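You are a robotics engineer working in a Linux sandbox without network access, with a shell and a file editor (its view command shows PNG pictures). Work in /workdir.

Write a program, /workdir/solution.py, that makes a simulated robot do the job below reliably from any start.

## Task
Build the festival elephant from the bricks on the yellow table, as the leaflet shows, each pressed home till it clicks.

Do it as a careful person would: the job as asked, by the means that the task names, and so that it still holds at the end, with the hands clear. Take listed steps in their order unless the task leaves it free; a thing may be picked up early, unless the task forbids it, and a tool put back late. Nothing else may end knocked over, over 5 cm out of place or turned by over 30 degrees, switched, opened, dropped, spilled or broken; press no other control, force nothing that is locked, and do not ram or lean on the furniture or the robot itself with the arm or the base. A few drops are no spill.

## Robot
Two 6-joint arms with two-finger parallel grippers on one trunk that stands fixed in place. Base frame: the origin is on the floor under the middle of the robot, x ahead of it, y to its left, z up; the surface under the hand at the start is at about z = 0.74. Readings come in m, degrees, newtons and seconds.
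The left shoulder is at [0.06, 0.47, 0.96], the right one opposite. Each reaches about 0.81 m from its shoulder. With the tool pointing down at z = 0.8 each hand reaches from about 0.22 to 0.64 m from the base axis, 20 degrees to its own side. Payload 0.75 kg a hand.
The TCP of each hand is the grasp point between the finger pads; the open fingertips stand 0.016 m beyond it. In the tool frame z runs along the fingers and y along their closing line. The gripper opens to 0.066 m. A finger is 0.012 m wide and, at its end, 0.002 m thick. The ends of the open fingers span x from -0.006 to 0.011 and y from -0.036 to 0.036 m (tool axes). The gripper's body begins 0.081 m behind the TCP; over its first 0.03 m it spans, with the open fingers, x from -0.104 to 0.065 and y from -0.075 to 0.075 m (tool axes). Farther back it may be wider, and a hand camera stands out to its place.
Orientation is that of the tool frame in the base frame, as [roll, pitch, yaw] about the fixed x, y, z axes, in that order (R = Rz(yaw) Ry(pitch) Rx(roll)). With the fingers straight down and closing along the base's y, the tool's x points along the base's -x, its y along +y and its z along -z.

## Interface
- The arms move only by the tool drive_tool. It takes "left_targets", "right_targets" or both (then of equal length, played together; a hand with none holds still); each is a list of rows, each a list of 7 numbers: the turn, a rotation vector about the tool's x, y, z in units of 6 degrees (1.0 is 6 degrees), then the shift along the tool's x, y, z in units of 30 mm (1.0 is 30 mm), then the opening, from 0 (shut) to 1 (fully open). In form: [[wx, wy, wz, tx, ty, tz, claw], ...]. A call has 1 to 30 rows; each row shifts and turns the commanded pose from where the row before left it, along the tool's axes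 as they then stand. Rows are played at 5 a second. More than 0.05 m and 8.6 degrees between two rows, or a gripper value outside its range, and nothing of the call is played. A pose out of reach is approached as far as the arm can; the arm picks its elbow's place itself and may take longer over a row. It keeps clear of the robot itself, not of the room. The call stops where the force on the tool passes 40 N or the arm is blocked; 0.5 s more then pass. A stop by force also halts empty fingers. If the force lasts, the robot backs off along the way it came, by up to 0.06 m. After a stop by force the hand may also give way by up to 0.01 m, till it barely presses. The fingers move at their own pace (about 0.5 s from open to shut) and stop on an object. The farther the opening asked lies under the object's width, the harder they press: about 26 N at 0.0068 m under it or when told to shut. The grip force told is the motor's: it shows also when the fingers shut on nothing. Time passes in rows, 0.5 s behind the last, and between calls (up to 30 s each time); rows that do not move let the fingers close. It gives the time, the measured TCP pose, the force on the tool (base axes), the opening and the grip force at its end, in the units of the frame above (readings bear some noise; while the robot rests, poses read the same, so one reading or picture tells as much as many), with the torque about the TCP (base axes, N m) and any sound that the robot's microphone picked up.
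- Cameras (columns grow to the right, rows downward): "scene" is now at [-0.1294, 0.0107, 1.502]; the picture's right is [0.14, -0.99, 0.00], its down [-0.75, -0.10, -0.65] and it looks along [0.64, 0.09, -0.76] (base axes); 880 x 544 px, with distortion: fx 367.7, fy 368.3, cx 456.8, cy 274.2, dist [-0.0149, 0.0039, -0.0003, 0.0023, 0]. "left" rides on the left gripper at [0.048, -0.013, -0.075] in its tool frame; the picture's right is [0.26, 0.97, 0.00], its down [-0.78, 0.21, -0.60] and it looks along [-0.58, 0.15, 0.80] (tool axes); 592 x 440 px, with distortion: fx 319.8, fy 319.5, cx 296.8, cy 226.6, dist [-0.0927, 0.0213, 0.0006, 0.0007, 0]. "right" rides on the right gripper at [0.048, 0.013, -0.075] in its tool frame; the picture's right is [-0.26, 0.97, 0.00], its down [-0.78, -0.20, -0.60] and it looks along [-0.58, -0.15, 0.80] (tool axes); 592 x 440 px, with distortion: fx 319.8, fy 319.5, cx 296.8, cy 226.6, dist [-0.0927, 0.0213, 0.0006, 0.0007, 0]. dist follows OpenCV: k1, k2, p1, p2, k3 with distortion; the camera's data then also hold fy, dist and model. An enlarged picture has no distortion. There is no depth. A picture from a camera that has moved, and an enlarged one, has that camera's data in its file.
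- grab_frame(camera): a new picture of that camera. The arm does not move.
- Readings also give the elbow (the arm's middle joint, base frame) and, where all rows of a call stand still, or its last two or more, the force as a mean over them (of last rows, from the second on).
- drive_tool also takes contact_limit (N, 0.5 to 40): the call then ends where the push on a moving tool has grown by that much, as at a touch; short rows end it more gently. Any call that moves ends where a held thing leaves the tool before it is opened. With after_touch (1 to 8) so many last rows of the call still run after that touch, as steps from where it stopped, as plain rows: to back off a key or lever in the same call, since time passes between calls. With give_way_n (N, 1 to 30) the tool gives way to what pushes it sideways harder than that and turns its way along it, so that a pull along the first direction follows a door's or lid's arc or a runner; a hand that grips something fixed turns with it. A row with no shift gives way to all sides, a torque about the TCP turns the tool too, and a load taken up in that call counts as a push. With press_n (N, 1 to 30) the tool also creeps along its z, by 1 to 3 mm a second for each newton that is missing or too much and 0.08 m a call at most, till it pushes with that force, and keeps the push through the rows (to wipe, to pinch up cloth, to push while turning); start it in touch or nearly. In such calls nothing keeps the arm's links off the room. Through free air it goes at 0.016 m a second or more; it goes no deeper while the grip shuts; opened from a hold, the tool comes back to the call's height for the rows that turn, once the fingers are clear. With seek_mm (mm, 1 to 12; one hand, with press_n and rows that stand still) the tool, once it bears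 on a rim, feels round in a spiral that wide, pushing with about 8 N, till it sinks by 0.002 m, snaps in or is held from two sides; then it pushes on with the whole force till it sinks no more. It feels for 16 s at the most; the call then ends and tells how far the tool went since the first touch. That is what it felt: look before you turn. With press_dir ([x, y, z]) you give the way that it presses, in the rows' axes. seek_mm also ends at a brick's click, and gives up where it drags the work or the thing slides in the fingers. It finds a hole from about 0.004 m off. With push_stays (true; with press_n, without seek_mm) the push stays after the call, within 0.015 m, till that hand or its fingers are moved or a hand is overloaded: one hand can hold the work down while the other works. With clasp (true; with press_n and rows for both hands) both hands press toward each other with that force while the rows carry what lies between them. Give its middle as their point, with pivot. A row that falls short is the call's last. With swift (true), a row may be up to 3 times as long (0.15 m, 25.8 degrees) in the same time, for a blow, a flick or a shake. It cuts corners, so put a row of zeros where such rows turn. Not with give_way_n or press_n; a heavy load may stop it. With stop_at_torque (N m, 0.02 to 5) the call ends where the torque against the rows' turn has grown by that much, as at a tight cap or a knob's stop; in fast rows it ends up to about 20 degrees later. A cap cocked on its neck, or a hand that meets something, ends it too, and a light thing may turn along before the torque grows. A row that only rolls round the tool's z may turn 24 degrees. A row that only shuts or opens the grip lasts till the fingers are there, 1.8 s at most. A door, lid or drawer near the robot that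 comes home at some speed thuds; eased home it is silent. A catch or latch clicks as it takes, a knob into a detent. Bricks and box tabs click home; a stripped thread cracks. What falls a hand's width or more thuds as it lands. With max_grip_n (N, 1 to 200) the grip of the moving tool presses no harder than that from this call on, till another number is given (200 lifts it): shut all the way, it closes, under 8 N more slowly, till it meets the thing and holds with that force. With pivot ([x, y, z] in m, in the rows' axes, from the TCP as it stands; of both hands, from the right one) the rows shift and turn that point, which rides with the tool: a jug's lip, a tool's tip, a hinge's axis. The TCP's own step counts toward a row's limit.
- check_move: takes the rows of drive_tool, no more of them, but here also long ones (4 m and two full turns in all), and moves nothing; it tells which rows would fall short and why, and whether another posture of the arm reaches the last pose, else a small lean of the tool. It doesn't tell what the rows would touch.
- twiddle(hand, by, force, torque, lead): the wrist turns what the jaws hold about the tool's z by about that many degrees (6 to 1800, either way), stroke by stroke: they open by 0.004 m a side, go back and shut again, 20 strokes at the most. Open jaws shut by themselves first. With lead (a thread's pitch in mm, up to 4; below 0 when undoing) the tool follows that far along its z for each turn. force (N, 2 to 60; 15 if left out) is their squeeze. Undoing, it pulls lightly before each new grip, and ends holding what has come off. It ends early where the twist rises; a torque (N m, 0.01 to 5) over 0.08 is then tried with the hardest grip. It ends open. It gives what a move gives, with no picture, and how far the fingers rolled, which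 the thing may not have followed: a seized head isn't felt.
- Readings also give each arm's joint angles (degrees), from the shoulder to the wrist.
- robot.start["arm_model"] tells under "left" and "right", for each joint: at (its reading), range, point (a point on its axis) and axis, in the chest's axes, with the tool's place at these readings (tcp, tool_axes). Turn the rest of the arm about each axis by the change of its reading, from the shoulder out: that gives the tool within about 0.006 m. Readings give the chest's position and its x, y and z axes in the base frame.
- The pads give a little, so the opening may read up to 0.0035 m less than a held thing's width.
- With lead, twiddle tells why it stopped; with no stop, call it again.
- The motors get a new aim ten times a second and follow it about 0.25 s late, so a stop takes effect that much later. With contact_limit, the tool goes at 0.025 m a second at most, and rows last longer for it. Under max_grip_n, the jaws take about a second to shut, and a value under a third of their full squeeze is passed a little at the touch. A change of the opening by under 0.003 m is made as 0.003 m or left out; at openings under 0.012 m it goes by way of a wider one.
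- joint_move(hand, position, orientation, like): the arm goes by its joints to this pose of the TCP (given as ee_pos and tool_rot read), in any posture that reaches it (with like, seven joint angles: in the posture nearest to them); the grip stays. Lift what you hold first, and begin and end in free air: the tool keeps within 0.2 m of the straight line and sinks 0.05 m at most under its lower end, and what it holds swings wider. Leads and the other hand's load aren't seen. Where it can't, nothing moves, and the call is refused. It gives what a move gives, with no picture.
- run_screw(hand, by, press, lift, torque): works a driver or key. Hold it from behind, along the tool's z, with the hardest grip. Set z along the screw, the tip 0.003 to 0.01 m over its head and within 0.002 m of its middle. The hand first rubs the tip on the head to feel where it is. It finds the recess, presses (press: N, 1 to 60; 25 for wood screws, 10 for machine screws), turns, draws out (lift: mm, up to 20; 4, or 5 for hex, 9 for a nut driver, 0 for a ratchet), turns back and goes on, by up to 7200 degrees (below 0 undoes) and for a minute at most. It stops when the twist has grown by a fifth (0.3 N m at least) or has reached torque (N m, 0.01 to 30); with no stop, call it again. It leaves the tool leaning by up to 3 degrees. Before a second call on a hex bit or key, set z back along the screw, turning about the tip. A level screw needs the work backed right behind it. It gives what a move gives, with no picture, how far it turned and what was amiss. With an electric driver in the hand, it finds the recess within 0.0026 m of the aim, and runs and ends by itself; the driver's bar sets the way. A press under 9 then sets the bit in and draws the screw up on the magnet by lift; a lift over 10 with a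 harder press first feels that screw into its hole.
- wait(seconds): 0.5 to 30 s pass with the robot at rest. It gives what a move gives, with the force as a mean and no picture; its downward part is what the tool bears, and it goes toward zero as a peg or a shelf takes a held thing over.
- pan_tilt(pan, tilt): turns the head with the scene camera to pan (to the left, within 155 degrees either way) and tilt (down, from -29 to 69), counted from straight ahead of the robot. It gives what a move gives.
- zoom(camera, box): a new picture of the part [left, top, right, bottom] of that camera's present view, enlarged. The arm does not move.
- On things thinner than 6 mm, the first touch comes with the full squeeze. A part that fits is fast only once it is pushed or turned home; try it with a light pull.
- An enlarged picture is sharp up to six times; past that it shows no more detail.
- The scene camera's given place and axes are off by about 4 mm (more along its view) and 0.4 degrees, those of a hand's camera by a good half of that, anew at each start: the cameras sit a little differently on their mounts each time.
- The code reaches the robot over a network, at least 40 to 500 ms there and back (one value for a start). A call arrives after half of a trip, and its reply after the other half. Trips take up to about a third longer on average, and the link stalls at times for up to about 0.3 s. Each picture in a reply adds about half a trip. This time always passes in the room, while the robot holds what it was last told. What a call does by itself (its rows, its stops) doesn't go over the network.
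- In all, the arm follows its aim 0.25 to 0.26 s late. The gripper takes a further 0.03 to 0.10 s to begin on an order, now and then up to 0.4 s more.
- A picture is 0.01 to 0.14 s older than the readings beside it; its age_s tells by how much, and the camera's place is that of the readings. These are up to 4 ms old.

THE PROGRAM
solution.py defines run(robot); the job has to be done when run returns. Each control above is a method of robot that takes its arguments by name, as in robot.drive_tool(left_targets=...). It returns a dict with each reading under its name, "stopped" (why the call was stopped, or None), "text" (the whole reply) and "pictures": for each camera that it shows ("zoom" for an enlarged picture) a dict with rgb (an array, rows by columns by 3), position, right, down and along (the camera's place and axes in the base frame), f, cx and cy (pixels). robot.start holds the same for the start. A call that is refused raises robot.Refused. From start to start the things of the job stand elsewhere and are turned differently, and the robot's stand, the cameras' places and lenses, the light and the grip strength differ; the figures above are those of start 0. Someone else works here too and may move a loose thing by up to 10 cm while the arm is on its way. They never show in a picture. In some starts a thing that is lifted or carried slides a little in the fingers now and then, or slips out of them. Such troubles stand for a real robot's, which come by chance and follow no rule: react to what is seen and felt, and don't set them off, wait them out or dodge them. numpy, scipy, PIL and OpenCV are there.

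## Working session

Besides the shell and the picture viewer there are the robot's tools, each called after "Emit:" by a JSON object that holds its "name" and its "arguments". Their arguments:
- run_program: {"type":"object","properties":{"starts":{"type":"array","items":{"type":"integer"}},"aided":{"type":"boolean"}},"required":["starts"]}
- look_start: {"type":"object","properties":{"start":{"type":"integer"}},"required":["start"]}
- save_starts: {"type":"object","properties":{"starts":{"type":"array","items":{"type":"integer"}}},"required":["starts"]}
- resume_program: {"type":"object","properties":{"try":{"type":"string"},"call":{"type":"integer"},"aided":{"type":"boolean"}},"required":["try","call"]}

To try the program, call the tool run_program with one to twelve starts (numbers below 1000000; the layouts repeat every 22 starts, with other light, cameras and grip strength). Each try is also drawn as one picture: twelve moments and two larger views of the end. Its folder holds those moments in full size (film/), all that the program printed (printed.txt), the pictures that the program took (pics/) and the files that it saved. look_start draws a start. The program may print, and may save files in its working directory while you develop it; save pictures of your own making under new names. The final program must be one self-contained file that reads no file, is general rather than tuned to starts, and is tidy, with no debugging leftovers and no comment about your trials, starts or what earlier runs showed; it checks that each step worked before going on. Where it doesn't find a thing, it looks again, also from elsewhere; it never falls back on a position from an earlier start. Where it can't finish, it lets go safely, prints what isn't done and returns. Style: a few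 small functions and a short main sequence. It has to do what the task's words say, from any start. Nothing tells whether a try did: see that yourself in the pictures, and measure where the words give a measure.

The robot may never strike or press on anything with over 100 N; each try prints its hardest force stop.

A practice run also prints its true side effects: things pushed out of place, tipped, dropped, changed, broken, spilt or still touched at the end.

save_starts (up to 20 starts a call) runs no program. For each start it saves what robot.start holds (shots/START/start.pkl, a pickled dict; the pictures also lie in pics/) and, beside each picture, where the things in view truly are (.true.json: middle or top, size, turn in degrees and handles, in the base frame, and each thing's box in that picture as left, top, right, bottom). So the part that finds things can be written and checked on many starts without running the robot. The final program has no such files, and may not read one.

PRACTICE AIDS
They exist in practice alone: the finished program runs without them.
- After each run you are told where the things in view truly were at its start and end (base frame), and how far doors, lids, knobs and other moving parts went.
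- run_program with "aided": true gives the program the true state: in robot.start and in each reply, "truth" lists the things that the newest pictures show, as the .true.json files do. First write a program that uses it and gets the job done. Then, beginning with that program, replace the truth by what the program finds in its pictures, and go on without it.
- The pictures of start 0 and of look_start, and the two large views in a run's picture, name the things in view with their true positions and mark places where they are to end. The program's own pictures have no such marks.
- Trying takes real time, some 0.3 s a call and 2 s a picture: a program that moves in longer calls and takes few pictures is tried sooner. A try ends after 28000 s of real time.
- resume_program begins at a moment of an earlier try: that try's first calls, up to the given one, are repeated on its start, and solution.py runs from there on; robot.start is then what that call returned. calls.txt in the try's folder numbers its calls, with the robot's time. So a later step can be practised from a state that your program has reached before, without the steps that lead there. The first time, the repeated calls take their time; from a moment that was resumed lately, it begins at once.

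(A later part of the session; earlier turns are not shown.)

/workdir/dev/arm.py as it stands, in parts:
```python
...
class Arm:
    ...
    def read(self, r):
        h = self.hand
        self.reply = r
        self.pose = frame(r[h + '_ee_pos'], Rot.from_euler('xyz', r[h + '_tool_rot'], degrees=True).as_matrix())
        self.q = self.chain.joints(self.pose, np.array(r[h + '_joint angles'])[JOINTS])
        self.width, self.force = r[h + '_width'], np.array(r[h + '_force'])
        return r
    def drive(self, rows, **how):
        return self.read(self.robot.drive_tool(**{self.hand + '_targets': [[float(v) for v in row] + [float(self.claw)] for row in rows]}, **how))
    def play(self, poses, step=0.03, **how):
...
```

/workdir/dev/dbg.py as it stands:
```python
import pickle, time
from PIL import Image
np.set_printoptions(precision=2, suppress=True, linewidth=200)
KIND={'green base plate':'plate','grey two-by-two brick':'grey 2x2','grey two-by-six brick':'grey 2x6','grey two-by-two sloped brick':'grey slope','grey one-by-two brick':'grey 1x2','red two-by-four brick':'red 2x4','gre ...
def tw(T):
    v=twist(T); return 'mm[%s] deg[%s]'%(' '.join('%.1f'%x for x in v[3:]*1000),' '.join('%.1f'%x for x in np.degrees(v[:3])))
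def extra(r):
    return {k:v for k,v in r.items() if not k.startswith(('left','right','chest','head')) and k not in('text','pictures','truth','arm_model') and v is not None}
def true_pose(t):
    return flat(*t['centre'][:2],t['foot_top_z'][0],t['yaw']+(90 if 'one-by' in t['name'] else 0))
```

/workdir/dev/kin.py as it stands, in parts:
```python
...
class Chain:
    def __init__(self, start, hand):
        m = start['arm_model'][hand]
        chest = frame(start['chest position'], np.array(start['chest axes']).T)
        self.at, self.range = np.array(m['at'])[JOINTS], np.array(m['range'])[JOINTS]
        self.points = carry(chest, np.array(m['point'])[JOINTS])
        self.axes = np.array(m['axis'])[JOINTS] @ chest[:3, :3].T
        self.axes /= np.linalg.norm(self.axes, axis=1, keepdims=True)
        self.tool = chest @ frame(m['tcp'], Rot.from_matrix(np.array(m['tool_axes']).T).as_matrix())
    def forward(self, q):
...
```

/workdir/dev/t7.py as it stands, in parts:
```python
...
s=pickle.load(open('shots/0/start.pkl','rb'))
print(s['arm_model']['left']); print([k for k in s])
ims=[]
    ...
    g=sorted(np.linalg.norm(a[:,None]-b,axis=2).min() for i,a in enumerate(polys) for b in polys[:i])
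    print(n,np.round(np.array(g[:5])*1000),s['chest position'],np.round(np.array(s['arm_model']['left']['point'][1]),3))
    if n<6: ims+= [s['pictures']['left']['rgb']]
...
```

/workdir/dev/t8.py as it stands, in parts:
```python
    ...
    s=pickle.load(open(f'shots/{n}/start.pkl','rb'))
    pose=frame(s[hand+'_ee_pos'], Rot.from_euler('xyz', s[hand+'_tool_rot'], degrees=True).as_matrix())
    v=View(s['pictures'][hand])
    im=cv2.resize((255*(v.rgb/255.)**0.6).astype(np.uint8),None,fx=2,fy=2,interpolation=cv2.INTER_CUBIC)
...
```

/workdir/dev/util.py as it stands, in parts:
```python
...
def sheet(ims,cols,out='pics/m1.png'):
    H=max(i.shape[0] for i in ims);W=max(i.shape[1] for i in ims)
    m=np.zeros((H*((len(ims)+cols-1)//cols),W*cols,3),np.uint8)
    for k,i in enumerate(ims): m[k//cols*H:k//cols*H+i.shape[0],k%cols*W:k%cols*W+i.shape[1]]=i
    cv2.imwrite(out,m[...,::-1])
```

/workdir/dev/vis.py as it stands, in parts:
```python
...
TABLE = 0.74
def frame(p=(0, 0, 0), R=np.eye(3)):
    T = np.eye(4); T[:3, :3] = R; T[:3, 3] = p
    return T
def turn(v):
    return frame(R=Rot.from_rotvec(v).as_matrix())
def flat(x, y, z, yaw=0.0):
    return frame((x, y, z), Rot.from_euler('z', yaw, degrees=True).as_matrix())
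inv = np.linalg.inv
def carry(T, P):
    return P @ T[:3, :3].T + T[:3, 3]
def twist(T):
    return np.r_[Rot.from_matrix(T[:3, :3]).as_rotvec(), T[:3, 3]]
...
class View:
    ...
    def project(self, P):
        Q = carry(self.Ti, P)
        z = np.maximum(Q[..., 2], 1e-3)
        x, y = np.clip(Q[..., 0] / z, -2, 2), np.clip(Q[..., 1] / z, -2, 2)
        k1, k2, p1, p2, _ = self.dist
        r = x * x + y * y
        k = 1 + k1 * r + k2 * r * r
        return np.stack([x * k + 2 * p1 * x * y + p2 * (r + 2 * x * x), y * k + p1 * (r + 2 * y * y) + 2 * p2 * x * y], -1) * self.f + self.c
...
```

View /workdir/pics/m1.png

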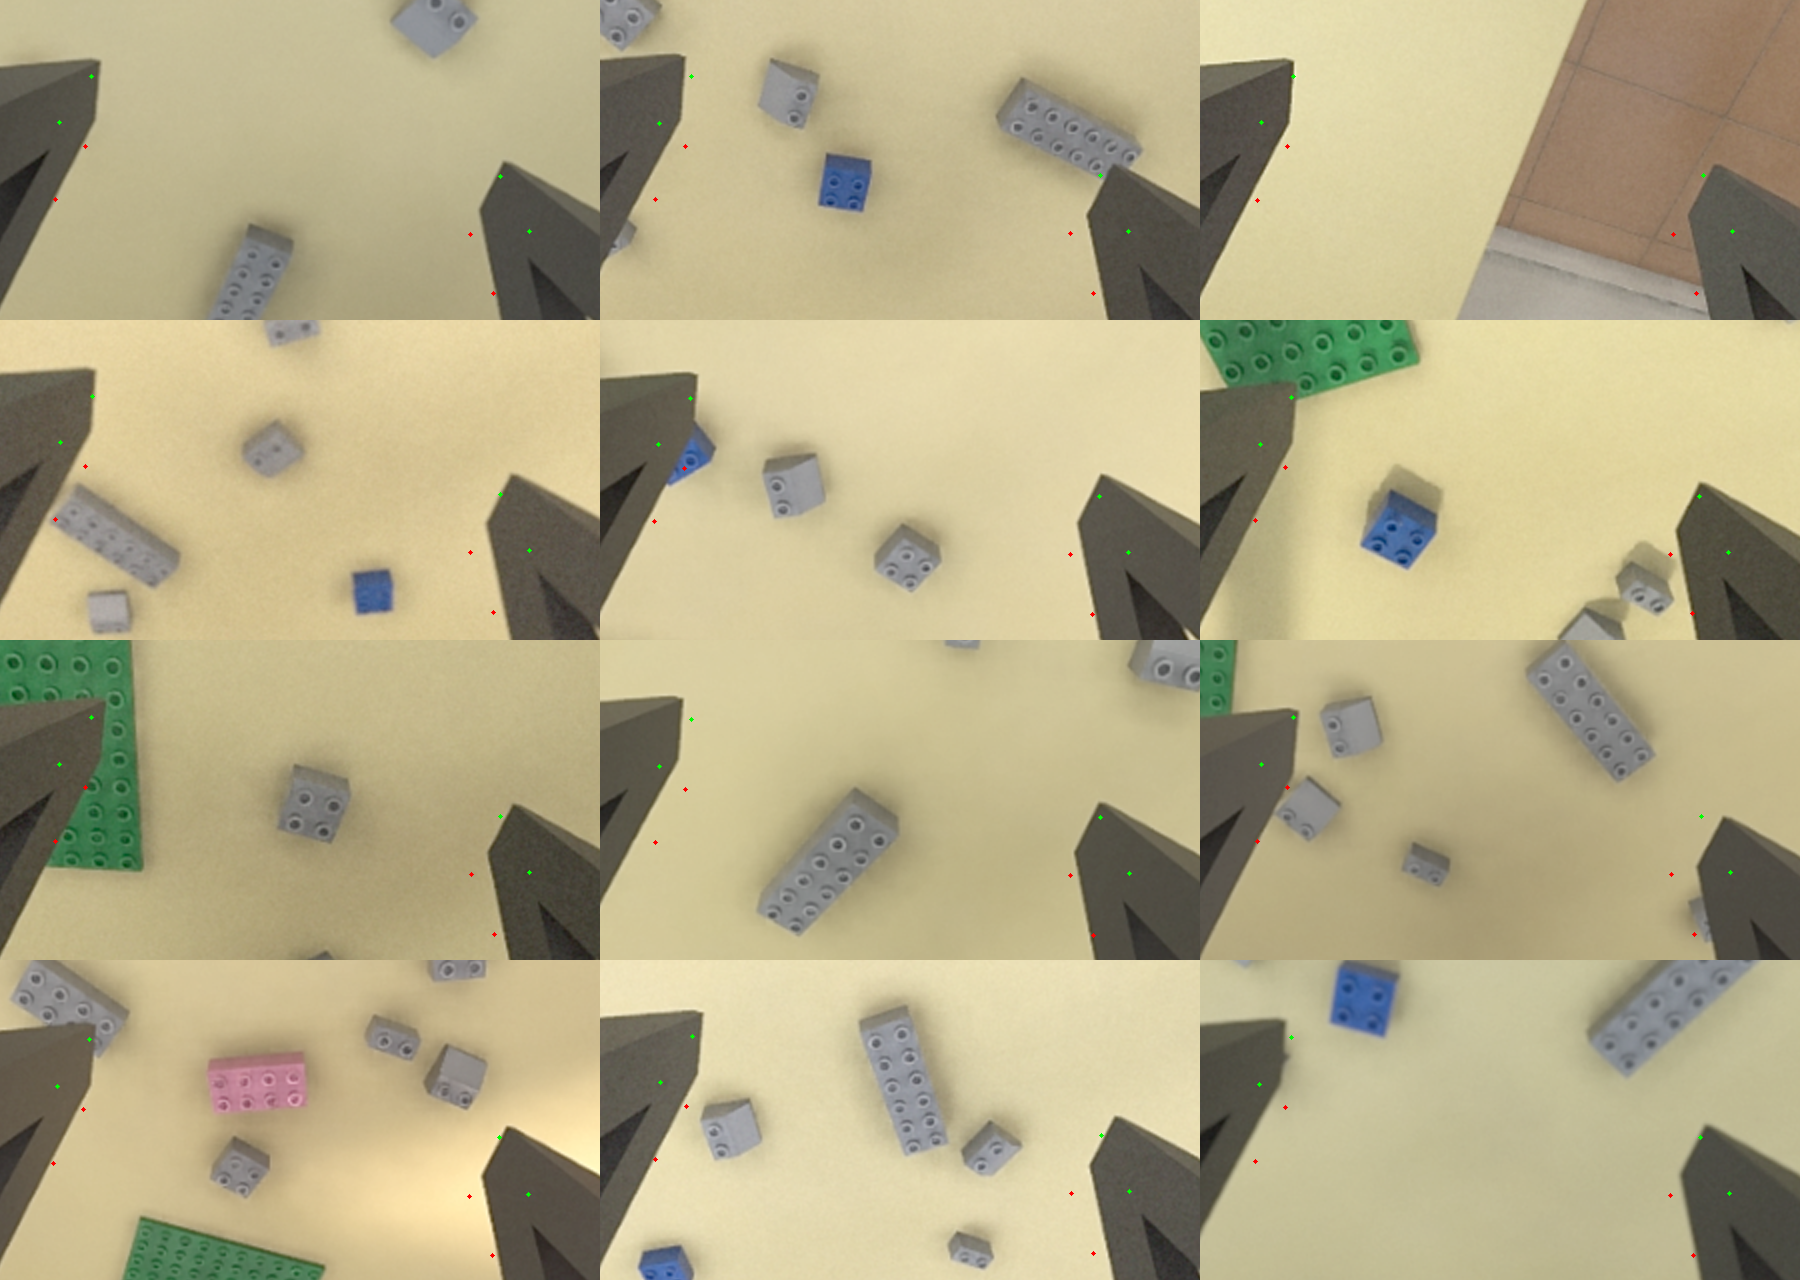

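```bash
cd /workdir
cat > dev/arm2.py <<'E'

# ---------------------------------------------------------------- arms

DOWN = frame(R=np.diag([-1.0, 1.0, -1.0]))
JOINTS = [0, 1, 3, 4, 5, 6]
LAG = np.array([[0.12, 1.9, 0.9, 0.2, 0.1, 0.2], [-0.12, 0.25, 0.0, -0.2, -0.1, -0.2]])
STIFF = np.array([1.05, 4.6, 4.0, 0.7, 1.7, 0.7])
SIX = np.arange(6)


def raised(T, dz):
    return frame((0, 0, dz)) @ T


def apart(A, B):
    v = twist(inv(A) @ B)
    return np.linalg.norm(v[3:]), np.degrees(np.linalg.norm(v[:3]))


class Chain:
    """The kinematics of one arm, in degrees and in the base frame."""

    def __init__(self, start, hand):
        m = start['arm_model'][hand]
        chest = frame(start['chest position'], np.array(start['chest axes']).T)
        self.at, self.range = np.array(m['at'])[JOINTS], np.array(m['range'])[JOINTS]
        self.points = carry(chest, np.array(m['point'])[JOINTS])
        self.axes = np.array(m['axis'])[JOINTS] @ chest[:3, :3].T
        self.axes /= np.linalg.norm(self.axes, axis=1, keepdims=True)
        self.tool = chest @ frame(m['tcp'], Rot.from_matrix(np.array(m['tool_axes']).T).as_matrix())
        self.shoulder = self.points[1]
        self.wrist = carry(inv(self.tool), self.points[4])

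    def links(self, q):
        T = [np.eye(4)]
        for p, R in zip(self.points, Rot.from_rotvec(self.axes * np.radians(q - self.at)[:, None]).as_matrix()):
            T.append(T[-1] @ frame(p - R @ p, R))
        return np.array(T[1:])

    def forward(self, q):
        return self.links(q)[-1] @ self.tool

    def jacobian(self, q):
        """The tool's turn and shift (base axes) for a radian of each joint."""
        L = self.links(q)
        axes = np.einsum('nij,nj->ni', L[:, :3, :3], self.axes)
        points = np.einsum('nij,nj->ni', L[:, :3, :3], self.points) + L[:, :3, 3]
        return np.c_[axes, np.cross(axes, (L[-1] @ self.tool)[:3, 3] - points)].T

    def stretch(self, T):
        return np.linalg.norm(carry(T, self.wrist) - self.shoulder)

    def joints(self, T, q=None):
        if q is None:
            out = carry(T, self.wrist) - self.shoulder
            waist = -np.degrees(np.arctan2(out[1], out[0]))
            roll = np.degrees(np.arctan2(T[0, 1], T[1, 1])) - waist
            q = np.array([waist, 25, 60, 0, 70, wrap(-roll)])
        for _ in range(30):
            A = self.forward(q)
            error = np.r_[Rot.from_matrix(T[:3, :3] @ A[:3, :3].T).as_rotvec(), (T - A)[:3, 3]]
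            step = np.degrees(np.linalg.lstsq(self.jacobian(q), error, rcond=1e-3)[0])
            q = q + step * min(1, 20 / (abs(step).max() + 1e-9))
            if abs(step).max() < 1e-3:
                break
        return np.r_[q[:5], wrap(q[5])]


def wrap(angle, period=360):
    return (angle + period / 2) % period - period / 2


class Arm:
    def __init__(self, robot, hand):
        self.robot, self.hand, self.chain = robot, hand, Chain(robot.start, hand)
        self.claw, self.lag = 1.0, LAG.copy()
        self.read(robot.start)
        self.aim = self.q

    def read(self, reply):
        h = self.hand
        self.reply = reply
        self.pose = frame(reply[h + '_ee_pos'], Rot.from_euler('xyz', reply[h + '_tool_rot'], degrees=True).as_matrix())
        self.q = self.chain.joints(self.pose, np.array(reply[h + '_joint angles'])[JOINTS])
        self.width, self.force = reply[h + '_width'], np.array(reply[h + '_force'])
        return not reply['stopped']

    def drive(self, rows, **how):
        rows = [[float(v) for v in row] + [float(self.claw)] for row in rows]
        return self.read(self.robot.drive_tool(**{self.hand + '_targets': rows}, **how))

    def command(self, q):
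        T, self.aim = self.chain.forward(q), q
        return self.read(self.robot.joint_move(
            hand=self.hand, position=T[:3, 3].tolist(), like=np.insert(q, 2, 0).tolist(),
            orientation=Rot.from_matrix(T[:3, :3]).as_euler('xyz', degrees=True).tolist()))

    def step(self, goal, gain=0.0):
        """A short move to these joint angles. Each joint is led by its friction lag, which is learned."""
        moves, way = abs(goal - self.q) > 0.04, (goal > self.q).astype(int)
        ok = self.command(np.where(moves, goal - self.lag[way, SIX], self.aim))
        self.lag[way, SIX] += ok * gain * moves * np.clip(self.q - goal, -0.7, 0.7)
        return ok

    def move(self, T, gain=0.0):
        return self.step(self.chain.joints(T, self.q), gain)

    def path(self, a, b):
        """Joint angles from a to b, bent so that the tool's height changes evenly."""
        A, B = self.chain.forward(a), self.chain.forward(b)
        n = int(max(apart(A, B)[0] / 0.025, abs(b - a).max() / 6, apart(A, B)[1] / 5)) + 1
        for t in np.arange(1, n + 1) / n:
            q = a + t * (b - a)
            T = self.chain.forward(q)
            yield self.chain.joints(raised(T, A[2, 3] + t * (B - A)[2, 3] - T[2, 3]), q)

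    def glide(self, poses, **how):
        """A long move through these poses."""
        rows, q, aim = [], self.q, self.aim
        for T in poses:
            for goal in self.path(q, self.chain.joints(T)):
                ahead = np.where(abs(goal - q) > 0.04, goal - LAG[(goal > q).astype(int), SIX], aim)
                v = twist(inv(self.chain.forward(aim)) @ self.chain.forward(ahead))
                n = int(max(np.linalg.norm(v[3:]) / 0.048, np.degrees(np.linalg.norm(v[:3])) / 8.3)) + 1
                steps = [self.chain.forward(aim + (ahead - aim) * i / n) for i in range(n + 1)]
                rows += [twist(inv(A) @ B) / np.repeat([np.radians(6), 0.03], 3) for A, B in zip(steps, steps[1:])]
                q, aim = goal, ahead
        self.aim = aim
        return all(self.drive(rows[i:i + 30], **how) for i in range(0, len(rows), 30))

    def grip(self, width):
        self.claw = width / 0.066
        return self.drive([np.zeros(6)] * 2)

    def park(self):
        self.command(self.chain.joints(flat(0.30, self.chain.shoulder[1], 1.05) @ DOWN))

    def look(self, box=None):
        r = self.robot.zoom(camera=self.hand, box=box) if box else self.robot.grab_frame(camera=self.hand)
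        self.truth = r.get('truth')
        return View(next(iter(r['pictures'].values())))

    def fingers(self):
        return fingers(self.pose, self.width)
E
cat > dev/t9.py <<'E'
import pickle,sys,time
exec(open('dev/vis.py').read()+open('dev/arm2.py').read())
np.set_printoptions(precision=2,suppress=True,linewidth=200)
s=pickle.load(open('shots/0/start.pkl','rb'))
for h in ('left','right'):
    c=Chain(s,h); print(c.wrist,c.shoulder)
    rng=np.random.default_rng(0); bad=0; t=time.time(); n=0
    for k in range(300):
        T=flat(rng.uniform(.2,.75),rng.uniform(-.6,.6),rng.uniform(.76,1.0),rng.uniform(-180,180))@DOWN@turn((0,np.radians(rng.uniform(-45,45)),0))
        if not 0.2<c.stretch(T)<0.6: continue
        n+=1;q=c.joints(T)
        if apart(c.forward(q),T)[0]>1e-5 or (q[:5]<c.range[:5,0]).any() or (q[:5]>c.range[:5,1]).any() or abs(q[3])>90: bad+=1; print(q,c.stretch(T))
    print(n,bad,(time.time()-t)/n)
    for r in (.45,.5,.55,.58,.59,.6,.603): print(r,c.joints(flat(.06+r,c.shoulder[1],.7625,20)@DOWN))
E
python dev/t9.py
```

```text
[-0.   0.  -0.2] [0.06 0.47 0.96]
[-19.18  73.16  32.53  45.28  63.81  94.66] 0.595494448347815
[  53.65   38.31  101.75 -102.47   14.43  117.38] 0.4263655902047609
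[  77.56   21.17  140.78 -131.14   27.48  -20.69] 0.2581595684045372
103 3 0.0013548563984991278
0.45 [-0.01 36.97 95.28  0.01 47.8  19.94]
0.5 [-0.01 44.53 79.97  0.01 55.54 19.94]
0.55 [-0.01 54.02 60.78  0.01 65.24 19.94]
0.58 [-0.   61.95 44.77  0.01 73.32 19.95]
0.59 [-0.   65.58 37.43  0.01 77.03 19.95]
0.6 [-0.   70.72 27.05  0.01 82.27 19.95]
0.603 [-0.   73.13 22.18  0.01 84.72 19.95]
[-0.  -0.  -0.2] [ 0.06 -0.47  0.96]
[  44.65   25.12  129.83  105.54   21.94 -137.45] 0.30930933398529675
[  1.32  25.8  113.02  99.7   12.58  67.21] 0.382131404735337
109 2 0.0022948838155204005
0.45 [  0.    36.96  95.28  -0.02  47.81 -20.02]
0.5 [  0.    44.52  79.97  -0.02  55.55 -20.03]
0.55 [  0.    54.02  60.79  -0.02  65.24 -20.03]
0.58 [  0.    61.95  44.77  -0.02  73.33 -20.04]
0.59 [  0.    65.58  37.43  -0.02  77.03 -20.04]
0.6 [  0.    70.72  27.05  -0.02  82.27 -20.04]
0.603 [  0.    73.14  22.18  -0.02  84.73 -20.04]
```

```bash
cd /workdir; cat > dev/e10.py <<'E'
def run(robot):
    arms=[Arm(robot,h) for h in ('left','right')]
    for a in arms: a.park()
    robot.pan_tilt(pan=0,tilt=52)
    r=robot.grab_frame(camera='scene'); pic=r['pictures']['scene']; v=View(pic)
    uv=v.project(np.array([[x,y,TABLE] for x in (0.18,0.88) for y in (-0.68,0.68)]))
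    size=np.array(v.rgb.shape[1::-1]); lo,hi=np.maximum(uv.min(0),0),np.minimum(uv.max(0),size)
    tile=size*v.f[0]/1600
    n=np.ceil((hi-lo)/(tile*0.97)).astype(int)
    tiles=[]
    for y in np.linspace(lo[1],hi[1]-tile[1],n[1]):
        for x in np.linspace(lo[0],hi[0]-tile[0],n[0]):
            tiles.append(robot.zoom(camera='scene',box=[int(x),int(y),int(x+tile[0]),int(y+tile[1])])['pictures']['zoom'])
    print(n,[round(t['f']) for t in tiles][:3])
    pickle.dump(dict(whole=pic,tiles=tiles,truth=r['truth']),open('survey.pkl','wb'))
E
cat > mk.sh <<'E'
#!/bin/bash
cd /workdir/dev; cat "$@" > ../solution.py
E
chmod +x mk.sh; ./mk.sh vis.py arm2.py dbg.py e10.py
```

```text
(no output)
```

Emit:
{"name": "run_program", "arguments": {"starts": [0,1,2,3,4,5,6,7,8,9], "aided": true}}

```text
start 0: the program ran to its end; ended at 7 s after 12 calls; force stops 0; side effects: none; picture: runs/015_start0/film.png
truly, at the start (base frame, m): green base plate middle [0.514, 0.045, 0.745], turned -89.0 degrees; grey two-by-two brick middle [0.622, 0.08, 0.752], turned -113.0 degrees; grey two-by-two brick middle [0.586, -0.113, 0.752], turned -100.0 degrees; grey two-by-six brick middle [0.628, 0.362, 0.752], turned 173.0 degrees; grey two-by-two sloped brick middle [0.605, 0.148, 0.752], turned -82.0 degrees; grey one-by-two brick middle [0.292, 0.201, 0.752], turned 121.0 degrees; red two-by-four brick middle [0.478, -0.149, 0.752], turned 122.0 degrees; grey two-by-four brick middle [0.468, -0.078, 0.752], turned -179.0 degrees; pink two-by-four brick middle [0.371, -0.058, 0.752], turned 122.0 degrees; grey two-by-two sloped brick middle [0.424, 0.414, 0.752], turned -21.0 degrees; blue two-by-two brick middle [0.394, 0.14, 0.752], turned 96.0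 degrees; orange round brick middle [0.534, 0.211, 0.752], turned -37.0 degrees
truly, at the end (base frame, m): green base plate middle [0.514, 0.045, 0.745], turned -89.0 degrees; grey two-by-two brick middle [0.622, 0.08, 0.752], turned -113.0 degrees; grey two-by-two brick middle [0.586, -0.113, 0.752], turned -100.0 degrees; grey two-by-six brick middle [0.628, 0.362, 0.752], turned 173.0 degrees; grey two-by-two sloped brick middle [0.605, 0.148, 0.752], turned -82.0 degrees; grey one-by-two brick middle [0.292, 0.201, 0.752], turned 121.0 degrees; red two-by-four brick middle [0.478, -0.149, 0.752], turned 122.0 degrees; grey two-by-four brick middle [0.468, -0.078, 0.752], turned -179.0 degrees; pink two-by-four brick middle [0.371, -0.058, 0.752], turned 122.0 degrees; grey two-by-two sloped brick middle [0.424, 0.414, 0.752], turned -21.0 degrees; blue two-by-two brick middle [0.394, 0.14, 0.752], turned 96.0 degrees; orange round brick middle [0.534, 0.211, 0.752], turned -37.0 degrees
[4 2] [1567, 1588, 1594]

start 1: the program ran to its end; ended at 6 s after 12 calls; force stops 0; side effects: none; picture: runs/015_start1/film.png
truly, at the start (base frame, m): green base plate middle [0.501, -0.263, 0.745], turned -92.0 degrees; grey two-by-two brick middle [0.385, -0.093, 0.752], turned -126.0 degrees; grey two-by-two brick middle [0.394, -0.174, 0.752], turned -75.0 degrees; grey two-by-six brick middle [0.405, 0.195, 0.752], turned -104.0 degrees; grey two-by-two sloped brick middle [0.553, -0.109, 0.752], turned -134.0 degrees; grey one-by-two brick middle [0.475, -0.098, 0.752], turned -79.0 degrees; red two-by-four brick middle [0.638, -0.217, 0.752], turned -23.0 degrees; grey two-by-four brick middle [0.329, -0.171, 0.752], turned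 98.0 degrees; pink two-by-four brick middle [0.627, -0.545, 0.752], turned -51.0 degrees; grey two-by-two sloped brick middle [0.419, 0.009, 0.752], turned -98.0 degrees; blue two-by-two brick middle [0.476, 0.056, 0.752], turned 91.0 degrees; orange round brick middle [0.563, -0.408, 0.752], turned 70.0 degrees
truly, at the end (base frame, m): green base plate middle [0.501, -0.263, 0.745], turned -92.0 degrees; grey two-by-two brick middle [0.385, -0.093, 0.752], turned -126.0 degrees; grey two-by-two brick middle [0.394, -0.174, 0.752], turned -75.0 degrees; grey two-by-six brick middle [0.405, 0.195, 0.752], turned -104.0 degrees; grey two-by-two sloped brick middle [0.553, -0.109, 0.752], turned -134.0 degrees; grey one-by-two brick middle [0.475, -0.098, 0.752], turned -79.0 degrees; red two-by-four brick middle [0.638, -0.217, 0.752], turned -23.0 degrees; grey two-by-four brick middle [0.329, -0.171, 0.752], turned 98.0 degrees; pink two-by-four brick middle [0.627, -0.545, 0.752], turned -51.0 degrees; grey two-by-two sloped brick middle [0.419, 0.009, 0.752], turned -98.0 degrees; blue two-by-two brick middle [0.476, 0.056, 0.752], turned 91.0 degrees; orange round brick middle [0.563, -0.408, 0.752], turned 70.0 degrees
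[4 2] [1568, 1579, 1586]

start 2: the program ran to its end; ended at 5 s after 12 calls; force stops 0; side effects: none; picture: runs/015_start2/film.png
truly, at the start (base frame, m): green base plate middle [0.439, -0.247, 0.745], turned -105.0 degrees; grey two-by-two brick middle [0.599, 0.141, 0.752], turned 63.0 degrees; grey two-by-two brick middle [0.577, -0.164, 0.752], turned -54.0 degrees; grey two-by-six brick middle [0.474, 0.311, 0.752], turned 111.0 degrees; grey two-by-two sloped brick middle [0.569, 0.246, 0.752], turned -70.0 degrees; grey one-by-two brick middle [0.359, 0.421, 0.752], turned -140.0 degrees; red two-by-four brick middle [0.497, -0.056, 0.752], turned -106.0 degrees; grey two-by-four brick middle [0.474, 0.073, 0.752], turned -173.0 degrees; pink two-by-four brick middle [0.347, 0.184, 0.752], turned -22.0 degrees; grey two-by-two sloped brick middle [0.389, 0.022, 0.752], turned -11.0 degrees; blue two-by-two brick middle [0.624, 0.255, 0.752], turned 79.0 degrees; orange round brick middle [0.548, 0.055, 0.752], turned -28.0 degrees
truly, at the end (base frame, m): green base plate middle [0.439, -0.247, 0.745], turned -105.0 degrees; grey two-by-two brick middle [0.599, 0.141, 0.752], turned 63.0 degrees; grey two-by-two brick middle [0.577, -0.164, 0.752], turned -54.0 degrees; grey two-by-six brick middle [0.474, 0.311, 0.752], turned 111.0 degrees; grey two-by-two sloped brick middle [0.569, 0.246, 0.752], turned -70.0 degrees; grey one-by-two brick middle [0.359, 0.421, 0.752], turned -140.0 degrees; red two-by-four brick middle [0.497, -0.056, 0.752], turned -106.0 degrees; grey two-by-four brick middle [0.474, 0.073, 0.752], turned -173.0 degrees; pink two-by-four brick middle [0.347, 0.184, 0.752], turned -22.0 degrees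; grey two-by-two sloped brick middle [0.389, 0.022, 0.752], turned -11.0 degrees; blue two-by-two brick middle [0.624, 0.255, 0.752], turned 79.0 degrees; orange round brick middle [0.548, 0.055, 0.752], turned -28.0 degrees
[4 2] [1564, 1586, 1594]

start 3: the program ran to its end; ended at 7 s after 12 calls; force stops 0; side effects: none; picture: runs/015_start3/film.png
truly, at the start (base frame, m): green base plate middle [0.302, 0.004, 0.745], turned -70.0 degrees; grey two-by-two brick middle [0.426, -0.138, 0.752], turned 115.0 degrees; grey two-by-two brick middle [0.564, -0.106, 0.752], turned 23.0 degrees; grey two-by-six brick middle [0.582, 0.099, 0.752], turned 60.0 degrees; grey two-by-two sloped brick middle [0.66, 0.1, 0.752], turned -162.0 degrees; grey one-by-two brick middle [0.396, 0.183, 0.752], turned 121.0 degrees; red two-by-four brick middle [0.469, -0.289, 0.752], turned 91.0 degrees; grey two-by-four brick middle [0.482, -0.132, 0.752], turned 82.0 degrees; pink two-by-four brick middle [0.287, -0.3, 0.752], turned -23.0 degrees; grey two-by-two sloped brick middle [0.485, 0.195, 0.752], turned 53.0 degrees; blue two-by-two brick middle [0.59, 0.306, 0.752], turned 21.0 degrees; orange round brick middle [0.547, 0.005, 0.752], turned 77.0 degrees
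truly, at the end (base frame, m): green base plate middle [0.302, 0.004, 0.745], turned -70.0 degrees; grey two-by-two brick middle [0.426, -0.138, 0.752], turned 115.0 degrees; grey two-by-two brick middle [0.564, -0.106, 0.752], turned 23.0 degrees; grey two-by-six brick middle [0.582, 0.099, 0.752], turned 60.0 degrees; grey two-by-two sloped brick middle [0.66, 0.1, 0.752], turned -162.0 degrees; grey one-by-two brick middle [0.396, 0.183, 0.752], turned 121.0 degrees; red two-by-four brick middle [0.469, -0.289, 0.752], turned 91.0 degrees; grey two-by-four brick middle [0.482, -0.132, 0.752], turned 82.0 degrees; pink two-by-four brick middle [0.287, -0.3, 0.752], turned -23.0 degrees; grey two-by-two sloped brick middle [0.485, 0.195, 0.752], turned 53.0 degrees; blue two-by-two brick middle [0.59, 0.306, 0.752], turned 21.0 degrees; orange round brick middle [0.547, 0.005, 0.752], turned 77.0 degrees
[4 2] [1560, 1590, 1597]

start 4: the program ran to its end; ended at 8 s after 12 calls; force stops 0; side effects: none; picture: runs/015_start4/film.png
truly, at the start (base frame, m): green base plate middle [0.39, 0.274, 0.745], turned -79.0 degrees; grey two-by-two brick middle [0.592, 0.406, 0.752], turned -24.0 degrees; grey two-by-two brick middle [0.643, -0.058, 0.752], turned -68.0 degrees; grey two-by-six brick middle [0.609, 0.106, 0.752], turned 8.0 degrees; grey two-by-two sloped brick middle [0.513, 0.185, 0.752], turned 12.0 degrees; grey one-by-two brick middle [0.319, 0.417, 0.752], turned 169.0 degrees; red two-by-four brick middle [0.513, -0.08, 0.752], turned -154.0 degrees; grey two-by-four brick middle [0.427, 0.012, 0.752], turned -82.0 degrees; pink two-by-four brick middle [0.487, 0.125, 0.752], turned 9.0 degrees; grey two-by-two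 sloped brick middle [0.553, 0.326, 0.752], turned 110.0 degrees; blue two-by-two brick middle [0.542, 0.254, 0.752], turned -47.0 degrees; orange round brick middle [0.212, -0.001, 0.752], turned -170.0 degrees
truly, at the end (base frame, m): green base plate middle [0.39, 0.274, 0.745], turned -79.0 degrees; grey two-by-two brick middle [0.592, 0.406, 0.752], turned -24.0 degrees; grey two-by-two brick middle [0.643, -0.058, 0.752], turned -68.0 degrees; grey two-by-six brick middle [0.609, 0.106, 0.752], turned 8.0 degrees; grey two-by-two sloped brick middle [0.513, 0.185, 0.752], turned 12.0 degrees; grey one-by-two brick middle [0.319, 0.417, 0.752], turned 169.0 degrees; red two-by-four brick middle [0.513, -0.08, 0.752], turned -154.0 degrees; grey two-by-four brick middle [0.427, 0.012, 0.752], turned -82.0 degrees; pink two-by-four brick middle [0.487, 0.125, 0.752], turned 9.0 degrees; grey two-by-two sloped brick middle [0.553, 0.326, 0.752], turned 110.0 degrees; blue two-by-two brick middle [0.542, 0.254, 0.752], turned -47.0 degrees; orange round brick middle [0.212, -0.001, 0.752], turned -170.0 degrees
[4 2] [1565, 1583, 1591]

start 5: the program ran to its end; ended at 8 s after 12 calls; force stops 0; side effects: none; picture: runs/015_start5/film.png
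truly, at the start (base frame, m): green base plate middle [0.357, 0.001, 0.745], turned -152.0 degrees; grey two-by-two brick middle [0.631, 0.225, 0.752], turned -145.0 degrees; grey two-by-two brick middle [0.493, -0.287, 0.752], turned 146.0 degrees; grey two-by-six brick middle [0.534, -0.077, 0.752], turned -100.0 degrees; grey two-by-two sloped brick middle [0.323, 0.247, 0.752], turned 49.0 degrees; grey one-by-two brick middle [0.514, 0.239, 0.752], turned 69.0 degrees; red two-by-four brick middle [0.438, -0.212, 0.752], turned 92.0 degrees; grey two-by-four brick middle [0.299, -0.183, 0.752], turned 170.0 degrees; pink two-by-four brick middle [0.64, -0.109, 0.752], turned -117.0 degrees; grey two-by-two sloped brick middle [0.563, 0.22, 0.752], turned -108.0 degrees; blue two-by-two brick middle [0.501, 0.084, 0.752], turned -22.0 degrees; orange round brick middle [0.555, -0.242, 0.752], turned -139.0 degrees
truly, at the end (base frame, m): green base plate middle [0.357, 0.001, 0.745], turned -152.0 degrees; grey two-by-two brick middle [0.631, 0.225, 0.752], turned -145.0 degrees; grey two-by-two brick middle [0.493, -0.287, 0.752], turned 146.0 degrees; grey two-by-six brick middle [0.534, -0.077, 0.752], turned -100.0 degrees; grey two-by-two sloped brick middle [0.323, 0.247, 0.752], turned 49.0 degrees; grey one-by-two brick middle [0.514, 0.239, 0.752], turned 69.0 degrees; red two-by-four brick middle [0.438, -0.212, 0.752], turned 92.0 degrees; grey two-by-four brick middle [0.299, -0.183, 0.752], turned 170.0 degrees; pink two-by-four brick middle [0.64, -0.109, 0.752], turned -117.0 degrees; grey two-by-two sloped brick middle [0.563, 0.22, 0.752], turned -108.0 degrees; blue two-by-two brick middle [0.501, 0.084, 0.752], turned -22.0 degrees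; orange round brick middle [0.555, -0.242, 0.752], turned -139.0 degrees
[4 2] [1564, 1576, 1582]

start 6: the program ran to its end; ended at 8 s after 12 calls; force stops 0; side effects: none; picture: runs/015_start6/film.png
truly, at the start (base frame, m): green base plate middle [0.492, 0.069, 0.745], turned -167.0 degrees; grey two-by-two brick middle [0.487, 0.215, 0.752], turned -91.0 degrees; grey two-by-two brick middle [0.502, -0.122, 0.752], turned -159.0 degrees; grey two-by-six brick middle [0.633, 0.286, 0.752], turned -130.0 degrees; grey two-by-two sloped brick middle [0.675, 0.141, 0.752], turned -74.0 degrees; grey one-by-two brick middle [0.256, 0.178, 0.752], turned 8.0 degrees; red two-by-four brick middle [0.51, -0.218, 0.752], turned -109.0 degrees; grey two-by-four brick middle [0.668, -0.242, 0.752], turned 59.0 degrees; pink two-by-four brick middle [0.408, -0.255, 0.752], turned -104.0 degrees; grey two-by-two sloped brick middle [0.511, -0.046, 0.752], turned 163.0 degrees; blue two-by-two brick middle [0.315, -0.007, 0.752], turned 85.0 degrees; orange round brick middle [0.423, -0.118, 0.752], turned -173.0 degrees
truly, at the end (base frame, m): green base plate middle [0.492, 0.069, 0.745], turned -167.0 degrees; grey two-by-two brick middle [0.487, 0.215, 0.752], turned -91.0 degrees; grey two-by-two brick middle [0.502, -0.122, 0.752], turned -159.0 degrees; grey two-by-six brick middle [0.633, 0.286, 0.752], turned -130.0 degrees; grey two-by-two sloped brick middle [0.675, 0.141, 0.752], turned -74.0 degrees; grey one-by-two brick middle [0.256, 0.178, 0.752], turned 8.0 degrees; red two-by-four brick middle [0.51, -0.218, 0.752], turned -109.0 degrees; grey two-by-four brick middle [0.668, -0.242, 0.752], turned 59.0 degrees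; pink two-by-four brick middle [0.408, -0.255, 0.752], turned -104.0 degrees; grey two-by-two sloped brick middle [0.511, -0.046, 0.752], turned 163.0 degrees; blue two-by-two brick middle [0.315, -0.007, 0.752], turned 85.0 degrees; orange round brick middle [0.423, -0.118, 0.752], turned -173.0 degrees
[4 2] [1564, 1582, 1589]

start 7: the program ran to its end; ended at 6 s after 12 calls; force stops 0; side effects: none; picture: runs/015_start7/film.png
truly, at the start (base frame, m): green base plate middle [0.485, -0.016, 0.745], turned -67.0 degrees; grey two-by-two brick middle [0.485, 0.11, 0.752], turned 175.0 degrees; grey two-by-two brick middle [0.41, -0.226, 0.752], turned -42.0 degrees; grey two-by-six brick middle [0.619, 0.281, 0.752], turned 151.0 degrees; grey two-by-two sloped brick middle [0.462, 0.428, 0.752], turned -180.0 degrees; grey one-by-two brick middle [0.465, 0.324, 0.752], turned -174.0 degrees; red two-by-four brick middle [0.338, 0.034, 0.752], turned -158.0 degrees; grey two-by-four brick middle [0.659, -0.088, 0.752], turned 174.0 degrees; pink two-by-four brick middle [0.353, 0.142, 0.752], turned 70.0 degrees; grey two-by-two sloped brick middle [0.643, 0.126, 0.752], turned 71.0 degrees; blue two-by-two brick middle [0.323, 0.29, 0.752], turned 6.0 degrees; orange round brick middle [0.543, -0.2, 0.752], turned 171.0 degrees
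truly, at the end (base frame, m): green base plate middle [0.485, -0.016, 0.745], turned -67.0 degrees; grey two-by-two brick middle [0.485, 0.11, 0.752], turned 175.0 degrees; grey two-by-two brick middle [0.41, -0.226, 0.752], turned -42.0 degrees; grey two-by-six brick middle [0.619, 0.281, 0.752], turned 151.0 degrees; grey two-by-two sloped brick middle [0.462, 0.428, 0.752], turned -180.0 degrees; grey one-by-two brick middle [0.465, 0.324, 0.752], turned -174.0 degrees; red two-by-four brick middle [0.338, 0.034, 0.752], turned -158.0 degrees; grey two-by-four brick middle [0.659, -0.088, 0.752], turned 174.0 degrees; pink two-by-four brick middle [0.353, 0.142, 0.752], turned 70.0 degrees; grey two-by-two sloped brick middle [0.643, 0.126, 0.752], turned 71.0 degrees; blue two-by-two brick middle [0.323, 0.29, 0.752], turned 6.0 degrees; orange round brick middle [0.543, -0.2, 0.752], turned 171.0 degrees
[4 2] [1568, 1593, 1595]

start 8: the program ran to its end; ended at 7 s after 12 calls; force stops 0; side effects: none; picture: runs/015_start8/film.png
truly, at the start (base frame, m): green base plate middle [0.481, 0.042, 0.745], turned 0.0 degrees; grey two-by-two brick middle [0.542, 0.472, 0.752], turned -136.0 degrees; grey two-by-two brick middle [0.563, -0.171, 0.752], turned 72.0 degrees; grey two-by-six brick middle [0.415, 0.319, 0.752], turned -123.0 degrees; grey two-by-two sloped brick middle [0.467, 0.172, 0.752], turned 115.0 degrees; grey one-by-two brick middle [0.558, 0.242, 0.752], turned -103.0 degrees; red two-by-four brick middle [0.389, -0.312, 0.752], turned -56.0 degrees; grey two-by-four brick middle [0.321, -0.152, 0.752], turned -19.0 degrees; pink two-by-four brick middle [0.448, -0.149, 0.752], turned -164.0 degrees;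 grey two-by-two sloped brick middle [0.535, 0.151, 0.752], turned 148.0 degrees; blue two-by-two brick middle [0.288, 0.24, 0.752], turned -34.0 degrees; orange round brick middle [0.622, -0.067, 0.752], turned -10.0 degrees
truly, at the end (base frame, m): green base plate middle [0.481, 0.042, 0.745], turned 0.0 degrees; grey two-by-two brick middle [0.542, 0.472, 0.752], turned -136.0 degrees; grey two-by-two brick middle [0.563, -0.171, 0.752], turned 72.0 degrees; grey two-by-six brick middle [0.415, 0.319, 0.752], turned -123.0 degrees; grey two-by-two sloped brick middle [0.467, 0.172, 0.752], turned 115.0 degrees; grey one-by-two brick middle [0.558, 0.242, 0.752], turned -103.0 degrees; red two-by-four brick middle [0.389, -0.312, 0.752], turned -56.0 degrees; grey two-by-four brick middle [0.321, -0.152, 0.752], turned -19.0 degrees; pink two-by-four brick middle [0.448, -0.149, 0.752], turned -164.0 degrees; grey two-by-two sloped brick middle [0.535, 0.151, 0.752], turned 148.0 degrees; blue two-by-two brick middle [0.288, 0.24, 0.752], turned -34.0 degrees; orange round brick middle [0.622, -0.067, 0.752], turned -10.0 degrees
[4 2] [1566, 1591, 1599]

start 9: the program ran to its end; ended at 6 s after 12 calls; force stops 0; side effects: none; picture: runs/015_start9/film.png
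truly, at the start (base frame, m): green base plate middle [0.647, 0.199, 0.745], turned 84.0 degrees; grey two-by-two brick middle [0.521, 0.191, 0.752], turned 70.0 degrees; grey two-by-two brick middle [0.569, -0.226, 0.752], turned 156.0 degrees; grey two-by-six brick middle [0.305, 0.273, 0.752], turned 20.0 degrees; grey two-by-two sloped brick middle [0.414, 0.318, 0.752], turned 172.0 degrees; grey one-by-two brick middle [0.398, 0.266, 0.752], turned 85.0 degrees; red two-by-four brick middle [0.495, -0.218, 0.752], turned 10.0 degrees; grey two-by-four brick middle [0.426, 0.063, 0.752], turned 65.0 degrees; pink two-by-four brick middle [0.451, 0.189, 0.752], turned -71.0 degrees; grey two-by-two sloped brick middle [0.582, -0.03, 0.752], turned -159.0 degrees; blue two-by-two brick middle [0.688, 0.44, 0.752], turned -162.0 degrees; orange round brick middle [0.415, -0.054, 0.752], turned -133.0 degrees
truly, at the end (base frame, m): green base plate middle [0.647, 0.199, 0.745], turned 84.0 degrees; grey two-by-two brick middle [0.521, 0.191, 0.752], turned 70.0 degrees; grey two-by-two brick middle [0.569, -0.226, 0.752], turned 156.0 degrees; grey two-by-six brick middle [0.305, 0.273, 0.752], turned 20.0 degrees; grey two-by-two sloped brick middle [0.414, 0.318, 0.752], turned 172.0 degrees; grey one-by-two brick middle [0.398, 0.266, 0.752], turned 85.0 degrees; red two-by-four brick middle [0.495, -0.218, 0.752], turned 10.0 degrees; grey two-by-four brick middle [0.426, 0.063, 0.752], turned 65.0 degrees; pink two-by-four brick middle [0.451, 0.189, 0.752], turned -71.0 degrees; grey two-by-two sloped brick middle [0.582, -0.03, 0.752], turned -159.0 degrees; blue two-by-two brick middle [0.688, 0.44, 0.752], turned -162.0 degrees; orange round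 brick middle [0.415, -0.054, 0.752], turned -133.0 degrees
[4 2] [1568, 1581, 1588]
```

```bash
cd /workdir; cat > dev/t10.py <<'E'
import pickle,sys,time
sys.path.insert(0,'dev')
from util import *
exec(open('dev/vis.py').read())
def mosaic(tiles):
    eye=np.array(tiles[0]['position']); res=0.0006; f=(eye[2]-TABLE)/res
    x1,y1,x0,y0=0.90,0.70,0.16,-0.70
    pic=dict(position=eye,right=[0,-1,0],down=[-1,0,0],along=[0,0,-1],f=f,cx=(y1-eye[1])/res,cy=(x1-eye[0])/res)
    size=(int((y1-y0)/res),int((x1-x0)/res))
    mat=lambda p:np.array([[p['f'],0,p['cx']],[0,p['f'],p['cy']],[0,0,1]])@np.array([p['right'],p['down'],p['along']])
    rgb=np.zeros(size[::-1]+(3,),np.uint8)
    for t in tiles:
        H=mat(pic)@inv(mat(t))
        m=cv2.warpPerspective(np.pad(np.ones(np.array(t['rgb'].shape[:2])-6,np.uint8),3),H,size,flags=cv2.INTER_NEAREST)>0
        rgb[m]=cv2.warpPerspective(t['rgb'],H,size,flags=cv2.INTER_CUBIC)[m]
    return View(dict(pic,rgb=rgb))
if __name__=='__main__':
  ims=[]
  for n in range(10):
    d=pickle.load(open(f'runs/015_start{n}/survey.pkl','rb')); t=time.time(); v=mosaic(d['tiles']); print(time.time()-t)
    ims.append(cv2.resize(v.rgb,None,fx=.27,fy=.27,interpolation=cv2.INTER_AREA))
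    if n==5: cv2.imwrite('pics/m2.png',v.rgb[200:1200,500:2000,::-1])
  sheet(ims,3)
E
python dev/t10.py
```

```text
0.5162818431854248
0.5300946235656738
0.5127842426300049
0.4536919593811035
0.4416992664337158
0.513455867767334
0.47602343559265137
0.4842491149902344
0.4488661289215088
0.4605543613433838
```

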